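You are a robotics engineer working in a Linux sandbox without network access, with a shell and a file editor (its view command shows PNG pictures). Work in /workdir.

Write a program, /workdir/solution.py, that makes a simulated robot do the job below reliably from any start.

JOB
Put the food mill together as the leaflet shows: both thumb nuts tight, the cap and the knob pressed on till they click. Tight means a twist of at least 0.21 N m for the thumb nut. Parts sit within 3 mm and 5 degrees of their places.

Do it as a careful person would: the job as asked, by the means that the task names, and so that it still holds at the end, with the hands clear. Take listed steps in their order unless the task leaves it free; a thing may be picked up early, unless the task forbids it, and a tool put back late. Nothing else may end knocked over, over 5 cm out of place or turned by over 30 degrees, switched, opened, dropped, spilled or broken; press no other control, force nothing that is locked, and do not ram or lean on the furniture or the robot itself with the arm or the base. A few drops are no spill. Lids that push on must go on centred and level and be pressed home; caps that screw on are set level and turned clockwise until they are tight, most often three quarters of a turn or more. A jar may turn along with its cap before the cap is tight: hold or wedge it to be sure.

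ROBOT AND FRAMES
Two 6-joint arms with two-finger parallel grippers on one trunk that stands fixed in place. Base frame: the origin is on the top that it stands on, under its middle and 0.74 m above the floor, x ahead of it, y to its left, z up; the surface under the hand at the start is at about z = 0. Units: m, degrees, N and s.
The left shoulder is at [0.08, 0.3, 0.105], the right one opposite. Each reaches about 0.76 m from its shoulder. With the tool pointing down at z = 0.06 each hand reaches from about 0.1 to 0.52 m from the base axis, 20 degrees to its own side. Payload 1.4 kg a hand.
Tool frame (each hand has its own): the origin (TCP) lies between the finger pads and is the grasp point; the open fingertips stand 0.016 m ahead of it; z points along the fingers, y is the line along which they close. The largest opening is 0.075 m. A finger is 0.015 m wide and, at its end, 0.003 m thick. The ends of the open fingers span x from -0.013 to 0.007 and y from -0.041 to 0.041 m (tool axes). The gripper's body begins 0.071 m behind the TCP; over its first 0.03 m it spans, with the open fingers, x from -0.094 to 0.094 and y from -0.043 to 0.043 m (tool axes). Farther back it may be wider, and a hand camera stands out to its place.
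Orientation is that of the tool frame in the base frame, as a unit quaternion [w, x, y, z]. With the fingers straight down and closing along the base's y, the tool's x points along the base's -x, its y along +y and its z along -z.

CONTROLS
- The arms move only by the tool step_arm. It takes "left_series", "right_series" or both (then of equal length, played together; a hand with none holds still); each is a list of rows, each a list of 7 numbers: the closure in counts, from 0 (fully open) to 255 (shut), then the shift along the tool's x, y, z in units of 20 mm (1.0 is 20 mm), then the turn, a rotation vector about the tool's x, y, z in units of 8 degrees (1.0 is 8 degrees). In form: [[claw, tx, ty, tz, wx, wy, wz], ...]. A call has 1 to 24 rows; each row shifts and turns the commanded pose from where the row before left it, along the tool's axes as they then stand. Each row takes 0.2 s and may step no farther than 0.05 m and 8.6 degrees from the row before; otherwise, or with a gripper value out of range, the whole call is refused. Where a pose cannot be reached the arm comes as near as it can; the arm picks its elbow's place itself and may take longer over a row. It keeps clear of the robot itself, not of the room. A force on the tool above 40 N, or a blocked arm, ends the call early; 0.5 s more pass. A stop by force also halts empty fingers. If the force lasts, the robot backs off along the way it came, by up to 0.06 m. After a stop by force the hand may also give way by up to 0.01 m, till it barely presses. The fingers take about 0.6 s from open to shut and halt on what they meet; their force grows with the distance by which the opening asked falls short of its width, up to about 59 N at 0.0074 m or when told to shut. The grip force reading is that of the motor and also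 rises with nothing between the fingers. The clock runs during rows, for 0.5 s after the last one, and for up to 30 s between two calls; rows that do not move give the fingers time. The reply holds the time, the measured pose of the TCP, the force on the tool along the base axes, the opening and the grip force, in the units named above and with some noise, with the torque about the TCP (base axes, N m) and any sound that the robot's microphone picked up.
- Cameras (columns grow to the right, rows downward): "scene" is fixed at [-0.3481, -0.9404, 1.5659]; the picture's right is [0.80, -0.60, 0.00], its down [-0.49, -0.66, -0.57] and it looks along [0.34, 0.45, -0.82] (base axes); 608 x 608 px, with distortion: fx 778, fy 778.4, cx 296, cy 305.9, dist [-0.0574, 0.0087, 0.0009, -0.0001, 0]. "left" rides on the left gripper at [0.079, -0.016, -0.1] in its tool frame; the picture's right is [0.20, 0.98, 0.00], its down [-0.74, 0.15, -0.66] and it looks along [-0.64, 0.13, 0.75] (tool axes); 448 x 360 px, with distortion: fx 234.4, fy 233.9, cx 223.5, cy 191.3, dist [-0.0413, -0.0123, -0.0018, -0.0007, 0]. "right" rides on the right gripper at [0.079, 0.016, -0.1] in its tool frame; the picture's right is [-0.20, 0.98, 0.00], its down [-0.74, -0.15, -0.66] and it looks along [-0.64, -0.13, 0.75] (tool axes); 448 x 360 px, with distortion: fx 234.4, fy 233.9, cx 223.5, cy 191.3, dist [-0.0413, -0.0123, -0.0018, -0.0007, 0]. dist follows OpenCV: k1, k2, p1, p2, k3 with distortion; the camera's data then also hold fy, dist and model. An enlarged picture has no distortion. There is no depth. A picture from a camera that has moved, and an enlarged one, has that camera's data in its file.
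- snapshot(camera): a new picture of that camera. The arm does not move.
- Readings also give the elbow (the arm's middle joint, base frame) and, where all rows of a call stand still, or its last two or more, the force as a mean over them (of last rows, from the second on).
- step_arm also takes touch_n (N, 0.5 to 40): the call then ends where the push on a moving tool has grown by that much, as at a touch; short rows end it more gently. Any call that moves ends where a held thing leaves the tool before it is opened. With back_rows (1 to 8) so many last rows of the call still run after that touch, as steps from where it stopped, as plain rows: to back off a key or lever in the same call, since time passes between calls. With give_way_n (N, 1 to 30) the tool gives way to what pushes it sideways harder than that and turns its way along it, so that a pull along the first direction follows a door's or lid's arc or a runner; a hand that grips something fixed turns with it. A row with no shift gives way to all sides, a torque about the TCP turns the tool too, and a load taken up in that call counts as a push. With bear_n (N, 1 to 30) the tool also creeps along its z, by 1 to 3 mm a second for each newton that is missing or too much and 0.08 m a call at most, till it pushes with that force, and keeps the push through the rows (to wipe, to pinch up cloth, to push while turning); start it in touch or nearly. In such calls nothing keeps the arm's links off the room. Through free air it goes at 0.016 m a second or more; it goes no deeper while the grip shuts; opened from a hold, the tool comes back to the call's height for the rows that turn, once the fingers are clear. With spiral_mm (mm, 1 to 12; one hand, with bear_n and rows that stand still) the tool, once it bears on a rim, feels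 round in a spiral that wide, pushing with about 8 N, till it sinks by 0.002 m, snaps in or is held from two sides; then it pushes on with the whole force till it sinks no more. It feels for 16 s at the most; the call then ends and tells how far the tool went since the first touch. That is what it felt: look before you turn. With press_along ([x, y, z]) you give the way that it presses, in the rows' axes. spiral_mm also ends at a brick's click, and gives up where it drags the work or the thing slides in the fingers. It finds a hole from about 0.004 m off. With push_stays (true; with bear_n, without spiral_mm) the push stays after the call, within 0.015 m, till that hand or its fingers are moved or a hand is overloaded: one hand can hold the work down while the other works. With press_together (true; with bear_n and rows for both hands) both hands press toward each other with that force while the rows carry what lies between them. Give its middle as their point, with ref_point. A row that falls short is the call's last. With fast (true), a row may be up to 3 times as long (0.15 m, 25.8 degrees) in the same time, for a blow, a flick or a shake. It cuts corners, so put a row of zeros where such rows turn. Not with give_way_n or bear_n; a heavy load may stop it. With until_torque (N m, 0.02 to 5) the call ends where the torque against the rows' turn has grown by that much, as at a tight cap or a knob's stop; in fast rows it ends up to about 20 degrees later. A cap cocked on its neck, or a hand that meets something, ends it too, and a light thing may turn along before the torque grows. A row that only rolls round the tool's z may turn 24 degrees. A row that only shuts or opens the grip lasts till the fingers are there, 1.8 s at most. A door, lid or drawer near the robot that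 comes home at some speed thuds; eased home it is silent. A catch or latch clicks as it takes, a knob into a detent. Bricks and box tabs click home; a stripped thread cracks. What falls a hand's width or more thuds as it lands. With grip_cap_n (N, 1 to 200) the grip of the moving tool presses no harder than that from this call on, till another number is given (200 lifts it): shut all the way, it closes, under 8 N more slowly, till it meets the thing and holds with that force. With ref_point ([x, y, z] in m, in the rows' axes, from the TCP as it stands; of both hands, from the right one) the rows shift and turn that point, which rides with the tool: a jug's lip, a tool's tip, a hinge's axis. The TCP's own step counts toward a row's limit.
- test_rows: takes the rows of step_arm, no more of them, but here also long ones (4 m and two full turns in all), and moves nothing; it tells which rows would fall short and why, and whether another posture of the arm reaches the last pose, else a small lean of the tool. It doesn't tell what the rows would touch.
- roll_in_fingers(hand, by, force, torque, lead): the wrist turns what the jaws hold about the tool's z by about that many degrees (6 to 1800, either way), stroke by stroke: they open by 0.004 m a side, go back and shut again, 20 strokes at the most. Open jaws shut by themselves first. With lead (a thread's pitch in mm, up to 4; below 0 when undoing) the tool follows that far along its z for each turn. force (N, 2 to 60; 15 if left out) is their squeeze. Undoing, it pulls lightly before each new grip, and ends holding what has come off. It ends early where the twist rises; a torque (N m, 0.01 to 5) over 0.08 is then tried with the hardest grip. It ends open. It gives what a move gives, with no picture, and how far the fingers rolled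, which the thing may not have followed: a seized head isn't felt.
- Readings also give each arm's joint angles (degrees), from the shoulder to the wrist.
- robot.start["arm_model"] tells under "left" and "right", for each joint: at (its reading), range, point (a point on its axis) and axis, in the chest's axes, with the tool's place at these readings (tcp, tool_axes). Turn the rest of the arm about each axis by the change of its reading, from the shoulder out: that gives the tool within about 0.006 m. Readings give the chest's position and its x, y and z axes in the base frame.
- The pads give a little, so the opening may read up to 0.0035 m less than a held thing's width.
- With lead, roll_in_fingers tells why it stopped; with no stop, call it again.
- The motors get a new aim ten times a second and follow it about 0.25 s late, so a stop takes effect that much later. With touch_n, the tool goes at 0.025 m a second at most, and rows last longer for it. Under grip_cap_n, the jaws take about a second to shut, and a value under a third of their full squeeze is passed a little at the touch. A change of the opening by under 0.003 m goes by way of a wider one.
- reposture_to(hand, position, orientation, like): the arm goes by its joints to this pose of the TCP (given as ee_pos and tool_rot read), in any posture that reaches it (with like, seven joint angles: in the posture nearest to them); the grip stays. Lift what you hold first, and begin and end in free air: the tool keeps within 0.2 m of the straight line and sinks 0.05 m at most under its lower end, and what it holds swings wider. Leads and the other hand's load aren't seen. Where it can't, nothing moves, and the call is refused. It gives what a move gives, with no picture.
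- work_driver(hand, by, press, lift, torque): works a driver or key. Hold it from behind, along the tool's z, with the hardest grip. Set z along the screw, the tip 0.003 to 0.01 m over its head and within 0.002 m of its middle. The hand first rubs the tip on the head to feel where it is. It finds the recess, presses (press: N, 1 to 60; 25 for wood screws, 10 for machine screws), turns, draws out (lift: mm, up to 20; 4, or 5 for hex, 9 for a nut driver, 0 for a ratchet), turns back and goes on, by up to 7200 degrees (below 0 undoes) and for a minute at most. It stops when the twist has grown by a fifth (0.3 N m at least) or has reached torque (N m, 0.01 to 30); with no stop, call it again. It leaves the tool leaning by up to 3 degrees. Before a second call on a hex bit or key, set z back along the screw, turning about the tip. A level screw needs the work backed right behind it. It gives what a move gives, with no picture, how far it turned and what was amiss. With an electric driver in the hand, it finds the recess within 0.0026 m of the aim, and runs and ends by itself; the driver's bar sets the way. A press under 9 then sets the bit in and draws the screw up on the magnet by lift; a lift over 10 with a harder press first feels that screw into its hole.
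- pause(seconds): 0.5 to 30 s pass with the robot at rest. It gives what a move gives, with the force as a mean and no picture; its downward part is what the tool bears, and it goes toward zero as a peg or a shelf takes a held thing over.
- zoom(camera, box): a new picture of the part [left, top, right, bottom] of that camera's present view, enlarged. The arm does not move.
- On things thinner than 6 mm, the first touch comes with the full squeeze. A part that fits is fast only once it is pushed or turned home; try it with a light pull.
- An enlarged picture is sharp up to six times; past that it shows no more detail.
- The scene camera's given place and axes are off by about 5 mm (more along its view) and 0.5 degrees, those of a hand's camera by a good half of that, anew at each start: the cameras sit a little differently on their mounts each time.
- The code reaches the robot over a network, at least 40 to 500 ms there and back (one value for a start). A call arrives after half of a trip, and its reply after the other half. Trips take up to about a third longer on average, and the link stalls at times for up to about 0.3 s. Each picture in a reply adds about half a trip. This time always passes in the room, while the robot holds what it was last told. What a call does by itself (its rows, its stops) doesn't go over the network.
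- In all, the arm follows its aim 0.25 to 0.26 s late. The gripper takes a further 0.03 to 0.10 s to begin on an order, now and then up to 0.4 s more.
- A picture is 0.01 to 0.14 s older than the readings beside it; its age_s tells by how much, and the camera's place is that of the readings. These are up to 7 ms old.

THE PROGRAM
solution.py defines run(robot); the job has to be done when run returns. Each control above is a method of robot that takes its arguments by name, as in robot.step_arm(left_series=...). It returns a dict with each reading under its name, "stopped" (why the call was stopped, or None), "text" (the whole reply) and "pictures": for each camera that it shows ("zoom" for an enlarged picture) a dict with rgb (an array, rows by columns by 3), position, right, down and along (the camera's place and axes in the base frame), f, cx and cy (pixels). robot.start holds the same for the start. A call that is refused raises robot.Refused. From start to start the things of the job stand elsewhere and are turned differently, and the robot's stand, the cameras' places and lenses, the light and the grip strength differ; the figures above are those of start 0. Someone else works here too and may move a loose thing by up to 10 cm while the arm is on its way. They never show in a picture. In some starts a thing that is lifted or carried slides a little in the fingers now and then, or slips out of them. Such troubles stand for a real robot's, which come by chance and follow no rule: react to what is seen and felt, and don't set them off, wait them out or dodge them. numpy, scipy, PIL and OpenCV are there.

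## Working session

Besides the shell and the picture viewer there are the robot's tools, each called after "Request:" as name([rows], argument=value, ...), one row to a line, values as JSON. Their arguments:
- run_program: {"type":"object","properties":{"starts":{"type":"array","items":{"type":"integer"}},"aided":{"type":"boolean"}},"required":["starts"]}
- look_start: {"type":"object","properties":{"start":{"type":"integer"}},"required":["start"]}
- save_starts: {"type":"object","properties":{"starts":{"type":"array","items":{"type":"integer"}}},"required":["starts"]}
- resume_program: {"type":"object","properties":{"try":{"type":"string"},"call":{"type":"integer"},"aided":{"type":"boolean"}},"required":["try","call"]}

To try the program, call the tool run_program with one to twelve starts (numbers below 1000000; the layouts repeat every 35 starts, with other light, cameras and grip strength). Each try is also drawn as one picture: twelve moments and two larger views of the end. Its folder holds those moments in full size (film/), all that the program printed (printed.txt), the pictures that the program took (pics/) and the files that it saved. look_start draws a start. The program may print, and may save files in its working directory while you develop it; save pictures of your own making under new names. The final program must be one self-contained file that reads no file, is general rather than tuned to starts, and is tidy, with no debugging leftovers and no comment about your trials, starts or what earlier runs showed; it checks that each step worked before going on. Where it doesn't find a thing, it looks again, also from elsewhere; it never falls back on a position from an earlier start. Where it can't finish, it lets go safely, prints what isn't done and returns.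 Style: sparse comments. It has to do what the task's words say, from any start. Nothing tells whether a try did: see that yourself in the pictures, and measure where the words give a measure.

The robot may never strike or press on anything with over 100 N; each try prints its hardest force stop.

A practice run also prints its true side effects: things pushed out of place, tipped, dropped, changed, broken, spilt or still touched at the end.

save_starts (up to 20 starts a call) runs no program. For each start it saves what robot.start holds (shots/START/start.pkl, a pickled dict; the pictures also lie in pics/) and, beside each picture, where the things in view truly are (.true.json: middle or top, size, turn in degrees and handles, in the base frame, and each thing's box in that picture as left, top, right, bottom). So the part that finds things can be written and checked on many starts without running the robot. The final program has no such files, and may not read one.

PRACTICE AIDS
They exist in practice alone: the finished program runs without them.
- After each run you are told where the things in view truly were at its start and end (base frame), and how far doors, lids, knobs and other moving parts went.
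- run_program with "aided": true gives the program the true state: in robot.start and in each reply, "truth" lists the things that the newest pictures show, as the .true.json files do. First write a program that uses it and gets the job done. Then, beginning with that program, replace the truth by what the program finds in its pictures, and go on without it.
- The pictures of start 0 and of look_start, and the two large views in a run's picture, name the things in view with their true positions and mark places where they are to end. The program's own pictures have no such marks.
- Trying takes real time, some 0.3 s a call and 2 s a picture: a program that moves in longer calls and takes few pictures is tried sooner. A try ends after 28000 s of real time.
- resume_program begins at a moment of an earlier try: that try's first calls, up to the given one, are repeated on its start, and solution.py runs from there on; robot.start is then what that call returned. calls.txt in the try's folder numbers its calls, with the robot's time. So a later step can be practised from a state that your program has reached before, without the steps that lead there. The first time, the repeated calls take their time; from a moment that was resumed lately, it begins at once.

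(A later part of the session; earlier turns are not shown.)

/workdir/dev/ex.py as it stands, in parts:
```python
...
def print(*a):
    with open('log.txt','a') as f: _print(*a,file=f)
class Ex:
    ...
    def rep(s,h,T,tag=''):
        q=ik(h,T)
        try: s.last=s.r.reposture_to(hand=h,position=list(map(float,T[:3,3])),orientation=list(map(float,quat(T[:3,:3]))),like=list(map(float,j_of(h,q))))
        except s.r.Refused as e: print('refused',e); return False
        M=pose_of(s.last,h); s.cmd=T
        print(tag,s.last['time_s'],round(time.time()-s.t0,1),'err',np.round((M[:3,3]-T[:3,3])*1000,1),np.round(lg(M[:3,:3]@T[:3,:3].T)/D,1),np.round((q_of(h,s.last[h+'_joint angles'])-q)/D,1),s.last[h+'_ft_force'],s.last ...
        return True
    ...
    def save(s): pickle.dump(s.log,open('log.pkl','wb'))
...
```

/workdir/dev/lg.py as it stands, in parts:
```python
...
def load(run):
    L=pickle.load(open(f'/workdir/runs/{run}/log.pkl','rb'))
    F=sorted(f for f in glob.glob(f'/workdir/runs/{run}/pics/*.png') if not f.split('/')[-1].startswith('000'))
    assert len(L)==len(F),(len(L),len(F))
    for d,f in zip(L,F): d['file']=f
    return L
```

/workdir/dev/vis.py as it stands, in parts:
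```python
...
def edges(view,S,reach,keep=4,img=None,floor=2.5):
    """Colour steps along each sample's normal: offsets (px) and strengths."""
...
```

View /tmp/m1.png

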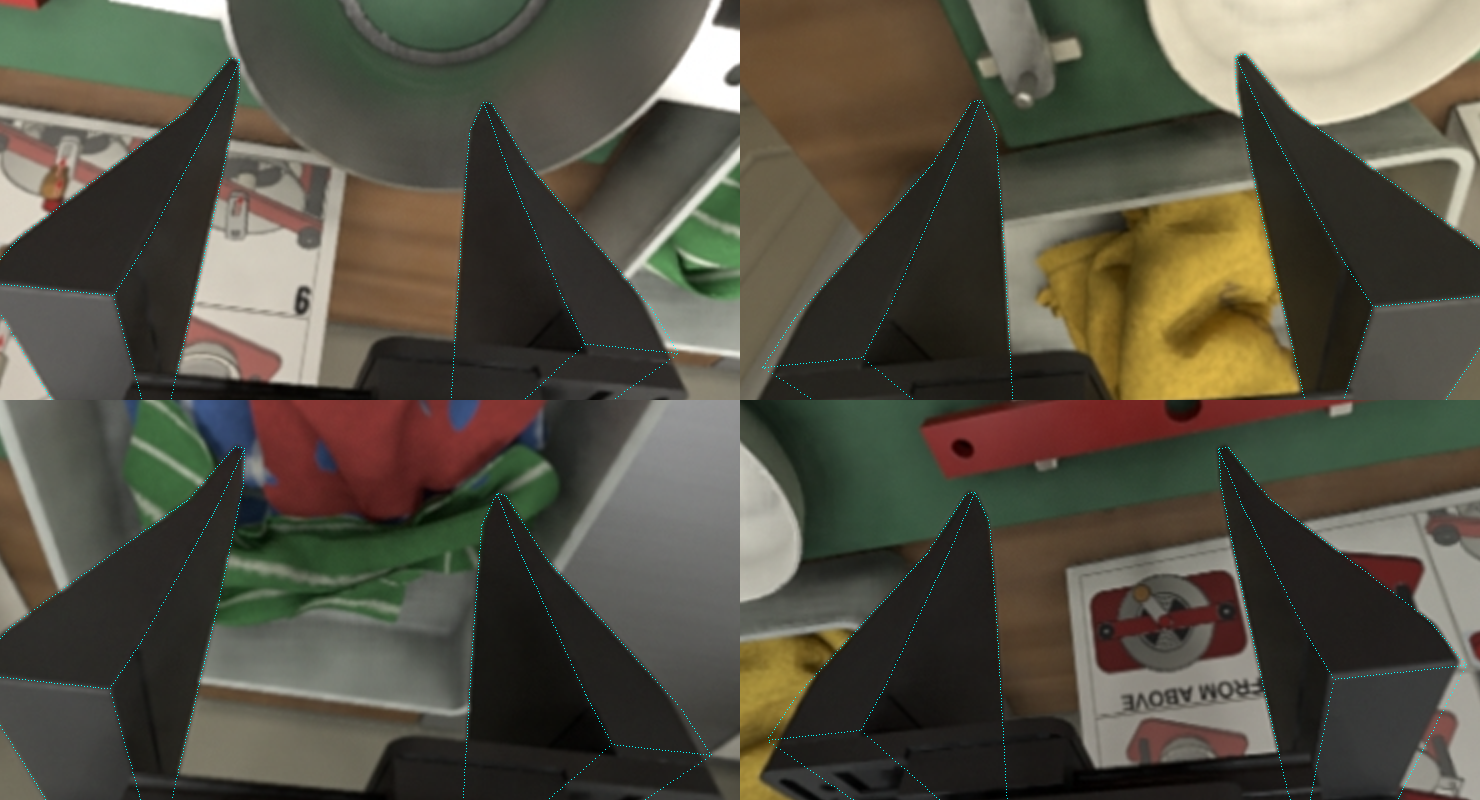

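```bash
mkdir -p /workdir/src; cd /workdir; cat > src/10_geo.py <<'EOF'
"""Assembles the food mill.

Known shapes are fitted to the edges in the pictures. That calibrates both arms against the mill's
foot, finds the loose parts, and measures each held part against its seat before it is lowered.
"""
import cv2
import numpy as np
from scipy.spatial.transform import Rotation

cv2.setNumThreads(1)
MM = 0.001
DEG = np.pi / 180
UP = np.array([0.0, 0.0, 1.0])
norm = np.linalg.norm
rng = np.random.default_rng(0)


class Trouble(Exception):
    """An attempt went wrong; the step may be tried again."""


# ---------------------------------------------------------------- poses (4x4, any leading axes)

def shift(p):
    p = np.asarray(p, float)
    T = np.tile(np.eye(4), p.shape[:-1] + (1, 1))
    T[..., :3, 3] = p
    return T


def turn(axis, angle):
    T = np.tile(np.eye(4), np.shape(angle) + (1, 1))
    i, j = (axis + 1) % 3, (axis + 2) % 3
    T[..., i, i] = T[..., j, j] = np.cos(angle)
    T[..., j, i], T[..., i, j] = np.sin(angle), -np.sin(angle)
    return T


def rise(height):
    return shift(np.multiply.outer(height, UP))


def pose(R, p):
    T = shift(p)
    T[..., :3, :3] = R
    return T


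def inv(T):
    R = np.swapaxes(T[..., :3, :3], -1, -2)
    return pose(R, -(R @ T[..., :3, 3:])[..., 0])


def move(T, P):
    P = np.asarray(P, float)
    if P.ndim == 1:
        return T[..., :3, :3] @ P + T[..., :3, 3]
    return P @ np.swapaxes(T[..., :3, :3], -1, -2) + T[..., None, :3, 3]


def spin(rotvec, pivot=(0, 0, 0)):
    R = Rotation.from_rotvec(rotvec).as_matrix()
    return pose(R, pivot - R @ np.asarray(pivot, float))


def rotvec(T):
    return Rotation.from_matrix(T[..., :3, :3]).as_rotvec()


def unit(v):
    return v / (norm(v, axis=-1, keepdims=True) + 1e-12)


def angle(a, b):
    return np.arccos(np.clip((unit(a) * unit(b)).sum(-1), -1, 1))


def between(A, B, t):
    """Poses on the straight way from A to B."""
    R = Rotation.from_rotvec(np.multiply.outer(t, rotvec(B @ inv(A)))).as_matrix()
    return pose(R @ A[:3, :3], A[:3, 3] + np.multiply.outer(t, B[:3, 3] - A[:3, 3]))


def each(A, B):
    """All products of a pose from A and one from B."""
    return (A.reshape(-1, 1, 4, 4) @ B.reshape(1, -1, 4, 4)).reshape(-1, 4, 4)


def degrees(*args):
    return np.arange(*args) * DEG
EOF
cat > src/20_shapes.py <<'EOF'


# ---------------------------------------------------------------- shapes (mm; origin under the middle)

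class Mesh:
    def __init__(self, *solids):
        starts = np.cumsum([0] + [len(v) for v, _ in solids])
        self.points = np.vstack([v for v, _ in solids]) * MM
        faces = np.vstack([f + s for (_, f), s in zip(solids, starts)])
        a, b, c = self.points[faces.T]
        normals = np.cross(b - a, c - a)
        real = norm(normals, axis=1) > 1e-13
        self.faces, self.normals = faces[real], unit(normals[real])
        self.areas = norm(normals[real], axis=1) / 2
        self.levels = (self.normals * a[real]).sum(1)
        sides = np.sort(np.vstack([self.faces[:, k] for k in ([0, 1], [1, 2], [2, 0])]), axis=1)
        order = np.lexsort(sides.T)
        sides, owner = sides[order], order % len(self.faces)
        twin = np.flatnonzero((sides[1:] == sides[:-1]).all(1))
        self.edges, self.flanks = sides[twin], np.c_[owner[twin], owner[twin + 1]]
        self.sharp = angle(*self.normals[self.flanks.T]) > 38 * DEG
        self.middle = (self.points.min(0) + self.points.max(0)) / 2
        self.radius = norm(self.points - self.middle, axis=1).max()
        self.samples = {}

    def dots(self, step):
        """Points all over the surface, about a step apart."""
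        if step not in self.samples:
            dice = np.random.default_rng(0)
            a, b = self.points[self.edges[self.sharp].T]
            k = np.repeat(np.arange(len(a)), np.ceil(3 * norm(a - b, axis=1) / step).astype(int))
            on_edges = a[k] + dice.random((len(k), 1)) * (b - a)[k]
            k = np.repeat(np.arange(len(self.faces)), np.ceil(3 * self.areas / step ** 2).astype(int))
            on_faces = (dice.dirichlet([1, 1, 1], len(k))[..., None] * self.points[self.faces[k]]).sum(1)
            P = np.vstack([self.points, on_edges, on_faces])
            cell = np.round(P / step).astype(np.int64) @ [1 << 40, 1 << 20, 1]
            self.samples[step] = P[np.unique(cell, return_index=True)[1]]
        return self.samples[step]


def loft(*rings, hollow=False):
    m, n = len(rings), len(rings[0])
    V, i = np.vstack(rings), np.arange(n)
    j, F = (i + 1) % n, []
    for k in range(m if hollow else m - 1):
        a, b = k * n, (k + 1) % m * n
        F += [np.c_[a + i, a + j, b + j], np.c_[a + i, b + j, b + i]]
    if not hollow:
        V = np.vstack([V, np.mean(rings[0], 0), np.mean(rings[-1], 0)])
        F += [np.c_[j, i, [m * n] * n], np.c_[(m - 1) * n + i, (m - 1) * n + j, [m * n + 1] * n]]
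    return V, np.vstack(F)


def ring(r, z, n=32, x=0.0):
    a, r = np.arange(n) * 2 * np.pi / n, r * (1 + np.pi ** 2 / (3 * n * n))
    return np.c_[x + r * np.cos(a), r * np.sin(a), [z] * n]


def lathe(*profile, n=32, x=0.0, hollow=False):
    return loft(*[ring(r, z, n, x) for r, z in profile], hollow=hollow)


def rect(x0, x1, y0, y1, z, r=0.0):
    corners = (x1 - r, y1 - r), (x0 + r, y1 - r), (x0 + r, y0 + r), (x1 - r, y0 + r)
    return np.array([[x + r * np.cos(a), y + r * np.sin(a), z] for k, (x, y) in enumerate(corners)
                     for a in (k + np.linspace(0, 1, 5 if r else 1)) * np.pi / 2])


def box(x0, x1, y0, y1, z0, z1, r=0.0):
    return loft(rect(x0, x1, y0, y1, z0, r), rect(x0, x1, y0, y1, z1, r))


def rod(a, b, r, n=10):
    a, b = np.array(a, float), np.array(b, float)
    z = unit(b - a)
    x = unit(np.cross(z, [0.3, 0.5, 0.8]))
    V, F = lathe((r, 0), (r, norm(b - a)), n=n)
    return a + V @ np.array([x, np.cross(z, x), z]), F


def bore(r, z0, z1, x):
    return lathe((r, z0), (r + 0.3, (z0 + z1) / 2), (r, z1 + 0.01), n=16, x=x, hollow=True)


def blade(start):
    return loft(*[move(turn(2, (start + 120 * t) * DEG) @ rise(0.3 + 15.7 * t),
                       [[9, 0, 0], [9, 0, 3.2], [43, 0, 3.2], [43, 0, 0]]) for t in np.linspace(0, 1, 13)])


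def jaw(side, width, pad=False):
    """One finger in the tool's frame; pad: only the part whose edges show clearly."""
    levels = [(-61, -95, 5.4, 25.6), (-53, -95, 4.2, 24), (-42, -61, 3.1, 20.6)]
    if pad:
        levels = [(-60.8, -72, 5.4, 25.6), (-48, -62.7, 3.5, 23.1)]
    return loft(*[rect(x, 6.5, *sorted(side * (width / 2 + np.array([inner, outer]))), z)
                  for z, x, inner, outer in levels + [(-10.7, -29.1, 0.9, 7.6), (16, -5.9, 0, 2.8)]])


def gripper(width, side):
    """The whole hand at this opening (mm)."""
    span = max(width / 2 + 27, 46)
    return Mesh(jaw(1, width), jaw(-1, width), box(-95, 7, -span, span, -69, -61), box(-90, 4, -46, 46, -88, -69),
                rod((-44, 0, -88), (-44, 0, -150), 31), rod((-20, 0, -120), (80, -16 * side, -114), 7, 4),
                rod((79, -16 * side, -100), (95, -19 * side, -119), 16, 8))


ROD_X, ROD_TOP, BOARD_TOP, FOOT_TOP = 102, 154, 16, 28
FOOT_PLATE = box(-124.5, 124.5, -69.5, 69.5, BOARD_TOP, FOOT_TOP, 24)
FOOT_RING = lathe((52.5, FOOT_TOP), (50.5, 33), (48.5, 33), (46.5, FOOT_TOP), (47.5, 23), n=48, hollow=True)
RODS = [lathe((3.9, FOOT_TOP), (3.9, 152), (2.9, ROD_TOP), n=16, x=x) for x in (-ROD_X, ROD_X)]
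BOARD = Mesh(box(-408, 408, -88, 218, 0, BOARD_TOP))
FOOT = Mesh(FOOT_PLATE, FOOT_RING, *RODS)
LOBES = 14.4 + 0.52 * np.cos(np.arange(48) * np.pi / 2)

SHAPES = {
    'tube': Mesh(lathe((4.55, 0), (10.86, 0), (10.86, 95), (4.55, 95), hollow=True)),
    'bowl': Mesh(lathe((41.6, 0), (55.9, 12), (62.4, 26), (69.9, 44.7), (68.6, 46), (59.4, 26), (52.9, 13),
                       (42.3, 4), n=48)),
    'hopper': Mesh(lathe((41.9, 0), (49.8, 0), (49.8, 10.6), (81.2, 58.9), (78.5, 59), (48, 10.6), (48, 3.3),
                         (41.9, 3.3), n=48, hollow=True),
                   box(81, 117, -15, 15, 56, 59), box(-117, -81, -15, 15, 56, 59),
                   bore(5, 56, 59, ROD_X), bore(5, 56, 59, -ROD_X)),
    'sieve': Mesh(lathe((47, 0), (47, 2), n=48), lathe((6.1, 2), (6.1, 19.2), (4.2, 23), n=16)),
    'paddle': Mesh(lathe((11.9, 0), (11.9, 24.5), (10.9, 25.5), n=24), lathe((6.4, 25.5), (6.4, 64.2), (5.6, 65), n=20),
                   box(-4, 4, -4, 4, 65, 76.2), lathe((2.9, 76.2), (2.9, 86), (1.8, 87), n=16), blade(0), blade(180)),
    'bush': Mesh(lathe((7.2, 0), (11.9, 0), (11.9, 27), (7.2, 27), hollow=True)),
    'bridge': Mesh(box(-117, 117, -13.85, 13.85, 0, 10),
                   bore(4.7, 0, 10, ROD_X), bore(4.7, 0, 10, -ROD_X), bore(7.75, 0, 10, 0)),
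    'nut': Mesh(loft(ring(4.3, 0, 48), ring(9.56, 0, 48), ring(9.56, 5, 48), ring(LOBES, 5, 48), ring(LOBES, 17, 48),
                     ring(4.3, 18, 48), hollow=True)),
    'crank': Mesh(loft(rect(-4.93, 4.93, -4.93, 4.93, 0, 0.05), rect(-12, 72.3, -12.1, 12.1, 0, 6),
                       rect(-12, 72.3, -12.1, 12.1, 10.9, 6), rect(-4.93, 4.93, -4.93, 4.93, 10.9, 0.05), hollow=True),
                  lathe((4.46, 10.9), (4.46, 29.8), (3.2, 31), n=16, x=62.4)),
    'knob': Mesh(lathe((4.5, 15), (4.5, 0), (10.9, 0), (10.9, 7), (14.4, 16), (14.9, 22), (14.9, 34), (13.7, 38.5),
                       (10.8, 41), (6, 42))),
    'cap': Mesh(lathe((3.25, 9), (3.25, 0), (10.9, 0), (10.9, 13), (10.5, 15), (9.3, 16.4), (7, 17))),
}
EOF
cat > src/30_vision.py <<'EOF'


# ---------------------------------------------------------------- fitting shapes to pictures

class Body:
    def __init__(self, mesh, T, kind=None):
        self.mesh, self.T, self.kind = mesh, T, kind

    @property
    def middle(self):
        return move(self.T, self.mesh.middle)


def camera_pose(picture):
    u, _, v = np.linalg.svd(np.c_[picture['right'], picture['down'], picture['along']])
    return pose(u @ v, picture['position'])


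class View:
    """An undistorted picture, its camera's pose T, and the robot's own parts that may stand in the way."""

    def __init__(self, picture):
        self.rgb, self.f = np.asarray(picture['rgb']), picture['f']
        self.centre = np.array([picture['cx'], picture['cy']])
        self.K = np.array([[self.f, 0, self.centre[0]], [0, self.f, self.centre[1]], [0, 0, 1]])
        if picture.get('dist') is not None:
            lens = self.K.copy()
            lens[1, 1] = picture['fy']
            self.rgb = cv2.undistort(self.rgb, lens, np.asarray(picture['dist']), None, self.K)
        self.size = np.array(self.rgb.shape[1::-1])
        self.T = camera_pose(picture)
        self.riders, self.screens, self.arm, self.q = [], [], None, None

    def pixel(self, P):
        return self.centre + self.f * P[..., :2] / np.maximum(P[..., 2:], MM)

    def project(self, P):
        return self.pixel(move(inv(self.T), P))

    def shows(self, u, rim=3):
        return ((u > rim) & (u < self.size - 1 - rim)).all(-1)

    def obstacles(self, bodies):
        """Meshes with their poses in the camera's frame."""
        back = inv(self.T)
        return self.riders + [(b.mesh, back @ b.T) for b in self.screens + list(bodies)]

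    def mask(self, obstacles):
        out = np.zeros(self.rgb.shape[:2], np.uint8)
        for mesh, M in obstacles:
            P = move(M, mesh.points)[mesh.faces[mesh.normals @ inv(M)[:3, 3] > mesh.levels]]
            for corners in np.round(self.pixel(P[P[..., 2].min(1) > 0.01]) * 8).astype(np.int32):
                cv2.fillConvexPoly(out, corners, 1, shift=3)
        return out

    def on_level(self, z):
        """The homography from (x, y) at this height to pixels."""
        M = inv(self.T)[:3]
        return self.K @ np.c_[M[:, :2], M[:, 2] * z + M[:, 3]]


def hidden(P, mesh, M, slack):
    """Which of these points, in the camera's frame, lie behind the mesh."""
    out, rays = np.zeros(len(P), bool), unit(P)
    middle = move(M, mesh.middle)
    near = np.flatnonzero(middle @ middle - (rays @ middle) ** 2 < mesh.radius ** 2)
    front = mesh.faces[mesh.normals @ inv(M)[:3, 3] - mesh.levels > 1e-6] if len(near) else []
    if len(front):
        a, b, c = move(M, mesh.points)[front.T]
        sides = np.cross([b, c, a], [c, a, b])
        sides = (sides / (sides[0] * a).sum(1)[:, None]).astype(np.float32)
        a, b, c = sides @ (P[near] - slack * rays[near]).T.astype(np.float32)
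        out[near] = ((np.minimum(np.minimum(a, b), c) >= -1e-6) & (a + b + c > 1)).any(0)
    return out


class Outline:
    """Samples along the edges that a body should show in a view."""

    def __init__(self, view, body, others=(), count=240):
        self.view, self.body = view, body
        mesh, M = body.mesh, inv(view.T) @ body.T
        front = (mesh.normals @ inv(M)[:3, 3] > mesh.levels)[mesh.flanks]
        rim = front[:, 0] != front[:, 1]
        shown = np.flatnonzero(rim | (mesh.sharp & front[:, 0]))
        a, b = move(M, mesh.points)[mesh.edges[shown].T]
        length = np.minimum(norm(view.pixel(a) - view.pixel(b), axis=1), 700) * (np.maximum(a, b)[:, 2] > 0.03)
        ends = np.cumsum(length)
        at = np.arange(1, ends[-1], max(2.5, ends[-1] / (8 * count)))
        k = np.searchsorted(ends, at)
        P = b[k] + ((ends[k] - at) / length[k])[:, None] * (a - b)[k]
        keep = np.flatnonzero((P[:, 2] > 0.03) & view.shows(view.pixel(P)))
        if len(keep) > count:
            keep = keep[np.linspace(0, len(keep) - 1, count).astype(int)]
        self.share = len(keep)
        keep = keep[~hidden(P[keep], mesh, M, 0.4 * MM)]
        self.share = len(keep)
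        for other, N in view.obstacles(o for o in others if o is not body):
            if len(keep):
                keep = keep[~hidden(P[keep], other, N, 1.5 * MM)]
        self.share = len(keep) / max(self.share, 1)
        P, k = P[keep], k[keep]
        self.points, self.u, self.rim = move(inv(M), P), view.pixel(P), rim[shown][k]
        self.along = unit(view.pixel(P + 1e-3 * (b - a)[k]) - self.u)
        self.across = self.along[:, ::-1] * [1, -1]

    def __len__(self):
        return len(self.u)

    def seek(self, reach, image):
        """Notes the strongest colour steps across each sample."""
        offsets = np.arange(-int(reach) - 3, int(reach) + 4)
        line = self.u[:, None] + offsets[:, None] * self.across[:, None]
        profile = sum(cv2.remap(image, (line + side * self.along[:, None]).astype(np.float32), None, cv2.INTER_LINEAR,
                                borderMode=cv2.BORDER_REPLICATE).astype(np.float32) for side in (-1.3, 0, 1.3))
        profile = profile.reshape(len(self), len(offsets), -1)
        step = norm(2 * (profile[:, 3:-1] - profile[:, 1:-3]) + (profile[:, 4:] - profile[:, :-4]) / 2, axis=2) / 18
        left, mid, right = step[:, :-2], step[:, 1:-1], step[:, 2:]
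        peaks = np.where((mid >= left) & (mid > right) & (mid > 2.2), mid, 0)
        best = np.arange(len(self))[:, None], np.argsort(-peaks, axis=1)[:, :4]
        exact = offsets[3:-3] + (left - right) / 2 / np.minimum(left - 2 * mid + right, -1e-6)
        strength = peaks[best]
        self.found = np.where(strength > 0, exact[best], 1e3)
        self.trust = np.minimum(strength / 10, 1) * np.sqrt(strength / (strength[:, :1] + 1e-9))

    def misfit(self, scale):
        """Each sample's distance to its likeliest edge, its weight, and its slope over a twist of the body."""
        view, W = self.view, move(self.body.T, self.points)
        P = move(inv(view.T), W)
        gaps = self.found - ((view.pixel(P) - self.u) * self.across).sum(1)[:, None]
        weights = self.trust / (1 + (gaps / scale) ** 2) ** 2
        best = np.arange(len(P)), weights.argmax(1)
        slope = view.f / P[:, 2:] * np.c_[self.across, -(self.across * P[:, :2]).sum(1) / P[:, 2]] @ view.T[:3, :3].T
        return gaps[best], weights[best], np.c_[slope, np.cross(W, slope)]

    def agreement(self):
        gaps, weights, _ = self.misfit(1.5)
        return np.minimum(3 * weights, 1) * (abs(gaps) < 1.5)


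class Freedom:
    """Unknowns that move views or bodies. Each member has a basis from the unknowns to its twist in the base frame."""

    def __init__(self, bases, spread, x=None):
        self.bases, self.spread = bases, np.asarray(spread, float)
        self.x = np.zeros(len(self.spread)) if x is None else x.copy()


def loose(members, pivot, slide, tilt, axes=np.eye(3)):
    """Lets the members move as one, by about so many mm along and degrees about the axes."""
    basis = np.block([[axes, np.cross(pivot, axes.T).T], [np.zeros((3, 3)), axes]])
    spread = np.r_[np.broadcast_to(slide, 3) * MM, np.broadcast_to(tilt, 3) * DEG]
    return Freedom({member: basis for member in members}, spread)


def align(pairs, freedoms, reaches, others=(), paint=None, count=240):
    """Moves what is free till the bodies' outlines lie on the views' edges; gives the outlines and the covariance."""
    ends = np.cumsum([0] + [len(f.x) for f in freedoms])
    bases = {}
    for f, a, b in zip(freedoms, ends, ends[1:]):
        for member, basis in f.bases.items():
            bases.setdefault(member, np.zeros((6, ends[-1])))[:, a:b] = basis
    x, prior = np.concatenate([f.x for f in freedoms]), np.concatenate([f.spread for f in freedoms]) ** -2
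    for reach in reaches:
        outlines = [o for o in (Outline(view, body, others, count) for view, body in pairs) if len(o) > 3]
        for o in outlines:
            o.seek(reach, paint(o.view, o.body) if paint else o.view.rgb)
        for scale in np.maximum(np.array([0.7, 0.5, 0.35, 0.25]) * reach, 0.9):
            H, g = np.diag(prior), -prior * x
            for o in outlines:
                gaps, weights, J = o.misfit(scale)
                B = bases.get(o.body, 0) - bases.get(o.view, 0)
                Jw = J.T * weights / scale ** 2
                H, g = H + B.T @ (Jw @ J) @ B, g + B.T @ (Jw @ gaps)
            step = np.linalg.solve(H, g)
            x += step
            for member, basis in bases.items():
                twist, at = basis @ step, member.T[:3, 3]
                member.T = shift(twist[:3] + np.cross(twist[3:], at)) @ spin(twist[3:], at) @ member.T
    for f, a, b in zip(freedoms, ends, ends[1:]):
        f.x = x[a:b]
    return outlines, np.linalg.inv(H)


def agreement(outlines):
    return np.concatenate([o.agreement() for o in outlines]).mean() if outlines else 0.0


def edge_maps(view, coarse):
    """Edge strength in eight directions, in the picture shrunk by this factor."""
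    image = cv2.GaussianBlur(view.rgb.astype(np.float32), (0, 0), 0.5 * coarse + 0.3)
    image = cv2.resize(image, None, fx=1 / coarse, fy=1 / coarse)
    gx, gy = cv2.Sobel(image, -1, 1, 0, scale=1 / 8), cv2.Sobel(image, -1, 0, 1, scale=1 / 8)
    xx, xy, yy = (gx * gx).sum(2), (gx * gy).sum(2), (gy * gy).sum(2)
    steep, way = np.sqrt(xx + yy), np.arctan2(2 * xy, xx - yy) / 2
    strength = steep / (steep + 3) * steep / (cv2.dilate(steep, np.ones((3, 3))) + 1e-3)
    cross = cv2.getStructuringElement(cv2.MORPH_CROSS, (3, 3))
    return np.array([cv2.dilate((strength * np.cos(way - k * np.pi / 8) ** 6).astype(np.float32), cross) for k in range(8)])


def slide(outline, maps, reach, coarse):
    """The shift across the view (m) that lays the outline on most edges, and how well it does."""
    if len(outline) < 8:
        return np.zeros(3), 0.0
    view, r = outline.view, int(reach / coarse) + 1
    ways = np.round(np.arctan2(outline.across[:, 1], outline.across[:, 0]) * 8 / np.pi).astype(int) % 8
    maps = np.pad(maps, ((0, 0), (r, r + 1), (r, r + 1)))
    spots = np.round((outline.u + 0.5) / coarse - 0.5).astype(int)
    votes = sum(maps[k, y:y + 2 * r + 1, x:x + 2 * r + 1] for (x, y), k in zip(spots, ways)) / len(outline)
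    far = np.linspace(-1, 1, 2 * r + 1) ** 2
    votes = cv2.GaussianBlur(votes, (0, 0), 0.8) * (1 - 0.08 * (far[:, None] + far))
    y, x = np.unravel_index(votes.argmax(), votes.shape)
    depth = move(inv(view.T), outline.body.middle)[2]
    return view.T[:3, :2] @ [x - r, y - r] * coarse * depth / view.f, float(votes.max())
EOF
python3 - <<'EOF'
import re
s=open('/workdir/src/30_vision.py').read()
s=s.replace("""        self.share = len(keep)
        keep = keep[~hidden(P[keep], mesh, M, 0.4 * MM)]
        self.share = len(keep)
""","""        keep = keep[~hidden(P[keep], mesh, M, 0.4 * MM)]
        whole = len(keep)
""").replace("len(keep) / max(self.share, 1)","len(keep) / max(whole, 1)")
open('/workdir/src/30_vision.py','w').write(s)
EOF
python3 -c "
import pickle
st=pickle.load(open('/workdir/shots/0/start.pkl','rb')); print(st['arm_model']['right']); print(st.keys())"
```

```text
{'at': [0.43, 26.07, 0.0, 73.62, 81.49, 89.51, 0.54], 'range': [[-148.0, 173.0], [-88.0, 118.0], [0.0, 0.0], [2.0, 175.0], [-88.0, 88.0], [2.0, 178.0], [-118.0, 118.0]], 'point': [[0.06, -0.3, -0.0409], [0.08, -0.2998, 0.0], [0.08, -0.2998, 0.0], [0.196, -0.299, 0.2372], [0.4476, -0.2971, 0.2551], [0.4856, -0.2968, 0.1803], [0.4454, -0.2968, 0.1458]], 'axis': [[0.0, 0.0, 1.0], [-0.0075, 1.0, 0.0], [0.0, 0.0, 0.0], [-0.0075, 1.0, 0.0], [-0.0075, 1.0, 0.0], [-0.9998, -0.0075, 0.0207], [-0.0208, 0.0084, -0.9998]], 'slides': [False, False, False, False, False, False, False], 'tcp': [0.3986, -0.2956, 0.0157], 'tool_axes': [[-0.9998, 0.0019, 0.0208], [0.0021, 1.0, 0.0083], [-0.0208, 0.0084, -0.9998]]}
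dict_keys(['stopped', 'text', 'time_s', 'left_ee_pos', 'left_tool_rot', 'left_ft_force', 'left_moment', 'left_gripper_width', 'left_grasp_force', 'left_joint angles', 'left_elbow', 'right_ee_pos', 'right_tool_rot', 'right_ft_force', 'right_moment', 'right_gripper_width', 'right_grasp_force', 'right_joint angles', 'right_elbow', 'chest position', 'chest axes', 'pictures', 'arm_model'])
```

```bash
cd /workdir; cat > src/40_arm.py <<'EOF'


# ---------------------------------------------------------------- arms

LOW = np.array([-148, -88, 2, -88, -88, -118]) * DEG
HIGH = np.array([148, 118, 175, 88, 88, 118]) * DEG
BAND = np.array([0.3, 0.45, 0.5, 0.5, 0.4, 0.4]) * DEG      # by how much friction makes the joints trail
DOWN = turn(1, np.pi)
OPENING = 0.075
# Links as rods (mm): the frame that carries one, its ends, its radius.
LIMBS = [(0, (0, 0, -105), (0, 0, -50), 40), (0, (15, -18, -5), (15, 18, -5), 42), (1, (0, 0, 0), (0, 0, 264), 36),
         (2, (0, -12, 0), (0, 12, 0), 42), (2, (50, 0, 55), (245, 0, 60), 34), (3, (15, 0, -74), (-20, 0, -74), 38),
         (3, (0, -10, 0), (0, 10, 0), 38)]
MAST = [((0, 0, -20), (0, 0, 30), 55), ((0, 0, 30), (-150, 0, 520), 25)]
LINKS = [Mesh(*[rod(a, b, r) for frame, a, b, r in LIMBS if frame == k]) for k in range(4)]


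def to_segment(P, a, b):
    t = np.clip(((P - a) * (b - a)).sum(-1) / ((b - a) ** 2).sum(-1), 0, 1)
    return norm(P - a - t[..., None] * (b - a), axis=-1)


class Arm:
    """One arm. q are its true joint angles: the readings plus the calibrated offsets."""

    def __init__(self, robot, name, report):
        self.robot, self.name, self.report = robot, name, report
        self.side = 1 if name == 'left' else -1
        start = robot.start
        joints = start['arm_model'][name]['point']
        self.base = np.round(np.add(start['chest position'], [*joints[0][:2], joints[1][2]]), 3)
        self.offset, self.claw, self.hands = np.zeros(6), 0, {}
        self.read(start)
        self.aim, self.adrift = self.reading.copy(), True
        self.given_lens = inv(self.chain(self.reading)[-1]) @ camera_pose(start['pictures'][name])
        self.lens = self.given_lens.copy()

    def chain(self, q):
        """The frames of column, upper arm, forearm, wrist and tool."""
        column = shift(self.base) @ turn(2, q[..., 0])
        upper = column @ shift([0.02, 0, 0]) @ turn(1, q[..., 1])
        fore = upper @ rise(0.264) @ turn(1, q[..., 2] - np.pi / 2)
        wrist = fore @ shift([0.245, 0, 0.06]) @ turn(1, q[..., 3] - np.pi / 2)
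        tool = wrist @ rise(-0.074) @ turn(0, -q[..., 4]) @ turn(2, -q[..., 5]) @ shift([-0.044, 0, -0.1663]) @ DOWN
        return column, upper, fore, wrist, tool

    def tool(self, q=None):
        return self.chain(self.q if q is None else q)[-1]

    def solve(self, T):
        """Joint angles for tool poses; NaN where out of reach."""
        x, y, z = np.moveaxis(move(T, [0.044, 0, -0.1663]) - self.base, -1, 0)
        swing = np.arctan2(y, x)
        M = turn(2, -swing) @ T @ DOWN
        pitch = np.arctan2(M[..., 0, 2], M[..., 2, 2])
        u, v, fore = np.hypot(x, y) - 0.02 + 0.074 * np.sin(pitch), z + 0.074 * np.cos(pitch), np.hypot(0.245, 0.06)
        cosine = (u * u + v * v - 0.264 ** 2 - fore ** 2) / (2 * 0.264 * fore)
        bend = np.arccos(np.where(abs(cosine) < 1, cosine, np.nan))
        shoulder = np.arctan2(u, v) - np.arctan2(fore * np.sin(bend), 0.264 + fore * np.cos(bend))
        elbow = bend + np.arctan2(0.06, 0.245)
        return np.stack([swing, shoulder, elbow, pitch + np.pi - shoulder - elbow,
                         np.arcsin(np.clip(M[..., 1, 2], -1, 1)), np.arctan2(-M[..., 1, 0], M[..., 1, 1])], -1)

    def leeway(self, q):
        """Degrees to the nearest joint limit."""
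        q = q - self.offset
        return np.nan_to_num(np.minimum(q - LOW, HIGH - q).min(-1) / DEG, nan=-90)

    def axes(self, q):
        """The twist that each joint gives the tool."""
        steps = self.tool(q + 1e-5 * np.eye(6)) @ inv(self.tool(q))
        return np.c_[steps[:, :3, 3], rotvec(steps)].T / 1e-5

    def hand(self, width=None):
        mm = int(round((self.width if width is None else width) / MM))
        if mm not in self.hands:
            self.hands[mm] = gripper(mm, self.side)
        return self.hands[mm]

    def bodies(self):
        return [Body(mesh, T) for mesh, T in zip(LINKS + [self.hand()], self.chain(self.q))]

    def limbs(self, q):
        frames = self.chain(q)
        return [(move(frames[k], np.multiply(a, MM)), move(frames[k], np.multiply(b, MM)), r * MM) for k, a, b, r in LIMBS]

    def balls(self, q):
        """Spheres that cover the hand: centres and radii."""
        spots = np.array([[87, -17 * self.side, -110, 21], [40, -8 * self.side, -116, 12], [-44, 0, -115, 36],
                          [-44, 0, -166, 40], [-15, 35, -68, 32], [-15, -35, -68, 32], [-72, 35, -70, 32],
                          [-72, -35, -70, 32], [-15, 32, -28, 26], [-15, -32, -28, 26], [0, 28, 4, 14],
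                          [0, -28, 4, 14]]) * MM
        return move(self.tool(q), spots[:, :3]), spots[:, 3]

    @property
    def q(self):
        return self.reading + self.offset

    def read(self, reply):
        name, sign = self.name, -self.side
        j = reply[name + '_joint angles']
        q = np.array([sign * j[0], j[1], j[3], j[4], sign * (j[5] - 90), sign * j[6]]) * DEG
        self.reading = self.solve(pose(self.chain(q)[-1][:3, :3], reply[name + '_ee_pos']))
        if not abs(self.reading - q).max() < DEG:
            self.reading = q
        self.width = max(reply[name + '_gripper_width'], 0.0)
        self.force, self.moment = np.array(reply[name + '_ft_force']), np.array(reply[name + '_moment'])

    def call(self, control, **args):
        reply = getattr(self.robot, control)(**args)
        self.report(reply)
        return reply

    def send(self, aims, **options):
        """Plays joint aims (as read) as rows."""
        for first in range(0, len(aims), 24):
            poses = self.chain(np.vstack([self.aim, aims[first:first + 24]]))[-1]
            steps = inv(poses[:-1]) @ poses[1:]
            rows = [[self.claw, *row] for row in np.c_[steps[:, :3, 3] / 0.02, rotvec(steps) / (8 * DEG)].tolist()]
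            reply = self.call('step_arm', **{self.name + '_series': rows}, **options)
            self.aim = aims[first:first + 24][-1]
            if reply['stopped'] or 'bear_n' in options:
                self.aim, self.adrift = self.reading.copy(), True
                break
        return reply

    def glide(self, path, pace=1.0, **options):
        """Goes from where the arm is through these joint angles, leading each joint by its friction."""
        corners = np.vstack([self.q, path])
        at = np.linspace(0, len(corners) - 1, 8 * len(corners) + 40)
        dense = np.transpose([np.interp(at, range(len(corners)), joint) for joint in corners.T])
        poses = self.tool(dense)
        effort = np.max([norm(np.diff(poses[:, :3, 3], axis=0), axis=1) / 0.04, abs(np.diff(dense, axis=0)).max(1) / (7 * DEG),
                         norm(rotvec(inv(poses[:-1]) @ poses[1:]), axis=1) / (6.8 * DEG)], axis=0)
        done = np.r_[0, np.cumsum(effort + 1e-9)]
        count = int(np.ceil(done[-1] / pace))
        strides = np.r_[0.2, 0.55, np.ones(count - 1), 0.6, 0.3, 0.1] if count > 1 else np.ones(2)
        marks = np.cumsum(strides) / strides.sum() * done[-1]
        last, lead, aims = self.reading, self.aim - self.reading, []
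        for q in np.transpose([np.interp(marks, done, joint) for joint in dense.T]) - self.offset:
            lead = np.clip(lead + 2.0 * (q - last), np.minimum(lead, -BAND), np.maximum(lead, BAND))
            lead = lead if count < 2 else (lead + np.clip(lead, -BAND, BAND)) / 2
            aims.append(np.clip(q + lead, LOW + 0.2 * DEG, HIGH - 0.2 * DEG))
            last = q
        return self.send(np.array(aims), **options)

    def straight(self, T, pace=0.3, **options):
        path = self.solve(between(self.tool(), T, np.linspace(0, 1, 9)[1:]))
        if np.isnan(path).any():
            raise Trouble('a pose is out of reach')
        return self.glide(path, pace, **options)

    def settle(self, T, points=((0, 0, 0),), sideways=0.8 * MM, height=1.5 * MM, tries=6):
        """Corrects till these points of the tool are as near to their places as asked."""
        for attempt in range(tries + 1):
            off = move(T, points) - move(self.tool(), points)
            error = norm(off[:, :2], axis=1).max()
            if attempt == tries or error < sideways * (1 + 0.12 * attempt) and abs(off[:, 2]).max() < height:
                return error
            self.straight(T)

    def anchor(self):
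        """In free air: makes the robot's commanded pose known again."""
        if self.adrift:
            q, sign = np.clip(self.reading, LOW + DEG, HIGH - DEG), -self.side
            T, j = self.chain(q)[-1], q / DEG
            self.call('reposture_to', hand=self.name, position=T[:3, 3].tolist(),
                      orientation=np.roll(Rotation.from_matrix(T[:3, :3]).as_quat(), 1).tolist(),
                      like=[sign * j[0], j[1], 0.0, j[2], j[3], sign * j[4] + 90, sign * j[5]])
            self.aim, self.adrift = q, False

    def grip(self, width, **options):
        self.claw = int(round(255 * (1 - np.clip(width / OPENING, 0, 1))))
        return self.send(np.array([self.aim] * 2), **options)
EOF
cat > build.py <<'EOF'
import sys,glob,re
dev='final' not in sys.argv
extra=[a for a in sys.argv[1:] if a.endswith('.py')]
s=''.join(open(f).read() for f in sorted(glob.glob('/workdir/src/*.py')))
if dev:
    s="import os\nos.environ['OPENBLAS_NUM_THREADS']='1'\n"+s+'\n\n'+open('/workdir/dev/hooks.py').read()
    open('/workdir/dev/mill.py','w').write(s)
    s+=''.join('\n'+open(f).read() for f in extra)
else: s=''.join(l for l in s.splitlines(True) if not l.rstrip().endswith('# DEV'))
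if 'lib' not in sys.argv: open('/workdir/solution.py','w').write(s)
compile(s,'solution.py','exec'); print(len(s.splitlines()),'lines')
EOF
cat > dev/hooks.py <<'EOF'
import pickle, time, sys, glob
from PIL import Image
np.set_printoptions(precision=3, suppress=True, linewidth=190)
LOG = [None]; NOW = [0.0, 0]
def log(*a):
    s = ' '.join(f'{x:.3f}' if isinstance(x, float) else str(x) for x in a)
    if LOG[0]: print(f'{NOW[0]:6.1f} #{NOW[1]} c{time.process_time():.0f}', s, file=LOG[0], flush=True)
    else: print(s)
def draw(view, bodies, scale=1, others=()):
    im = cv2.resize(view.rgb, None, fx=scale, fy=scale, interpolation=cv2.INTER_CUBIC)
    for b in bodies:
        o = Outline(view, b, others, 900)
        for u in np.round((o.u + 0.5) * scale - 0.5).astype(int): im[u[1], u[0]] = (0, 255, 255)
    return im
def sheet(ims, cols, out, scale=1):
    h, w = max(i.shape[0] for i in ims), max(i.shape[1] for i in ims)
    ims = [np.pad(i, ((0, h - i.shape[0]), (0, w - i.shape[1]), (0, 0))) for i in ims]; ims += [ims[0] * 0] * (-len(ims) % cols)
    a = np.vstack([np.hstack(ims[i:i + cols]) for i in range(0, len(ims), cols)])
    Image.fromarray(cv2.resize(a, None, fx=scale, fy=scale, interpolation=cv2.INTER_AREA)).save(out)
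class Fake:
    def __init__(s, start): s.start = start
EOF
python3 build.py lib; cat > /tmp/t.py <<'EOF'
import sys; sys.path.insert(0,'/workdir/dev')
from mill import *
ims=[]
for k in (3,1,9,19,7,14):
    st=pickle.load(open(f'/workdir/shots/{k}/start.pkl','rb')); v=View(st['pictures']['scene'])
    A=[Arm(Fake(st),h,None) for h in ('left','right')]
    B=[b for a in A for b in a.bodies()]+[Body(Mesh(*[rod(*m) for m in MAST]),np.eye(4))]
    ims.append(draw(v,B))
print(A[0].base,A[1].given_lens)
sheet(ims,3,'/tmp/m1.png')
EOF
python3 /tmp/t.py
```

```text
639 lines
[0.06  0.3   0.105] [[-0.202 -0.738 -0.643  0.079]
 [ 0.979 -0.152 -0.132  0.017]
 [-0.001 -0.657  0.754 -0.1  ]
 [ 0.     0.     0.     1.   ]]
```

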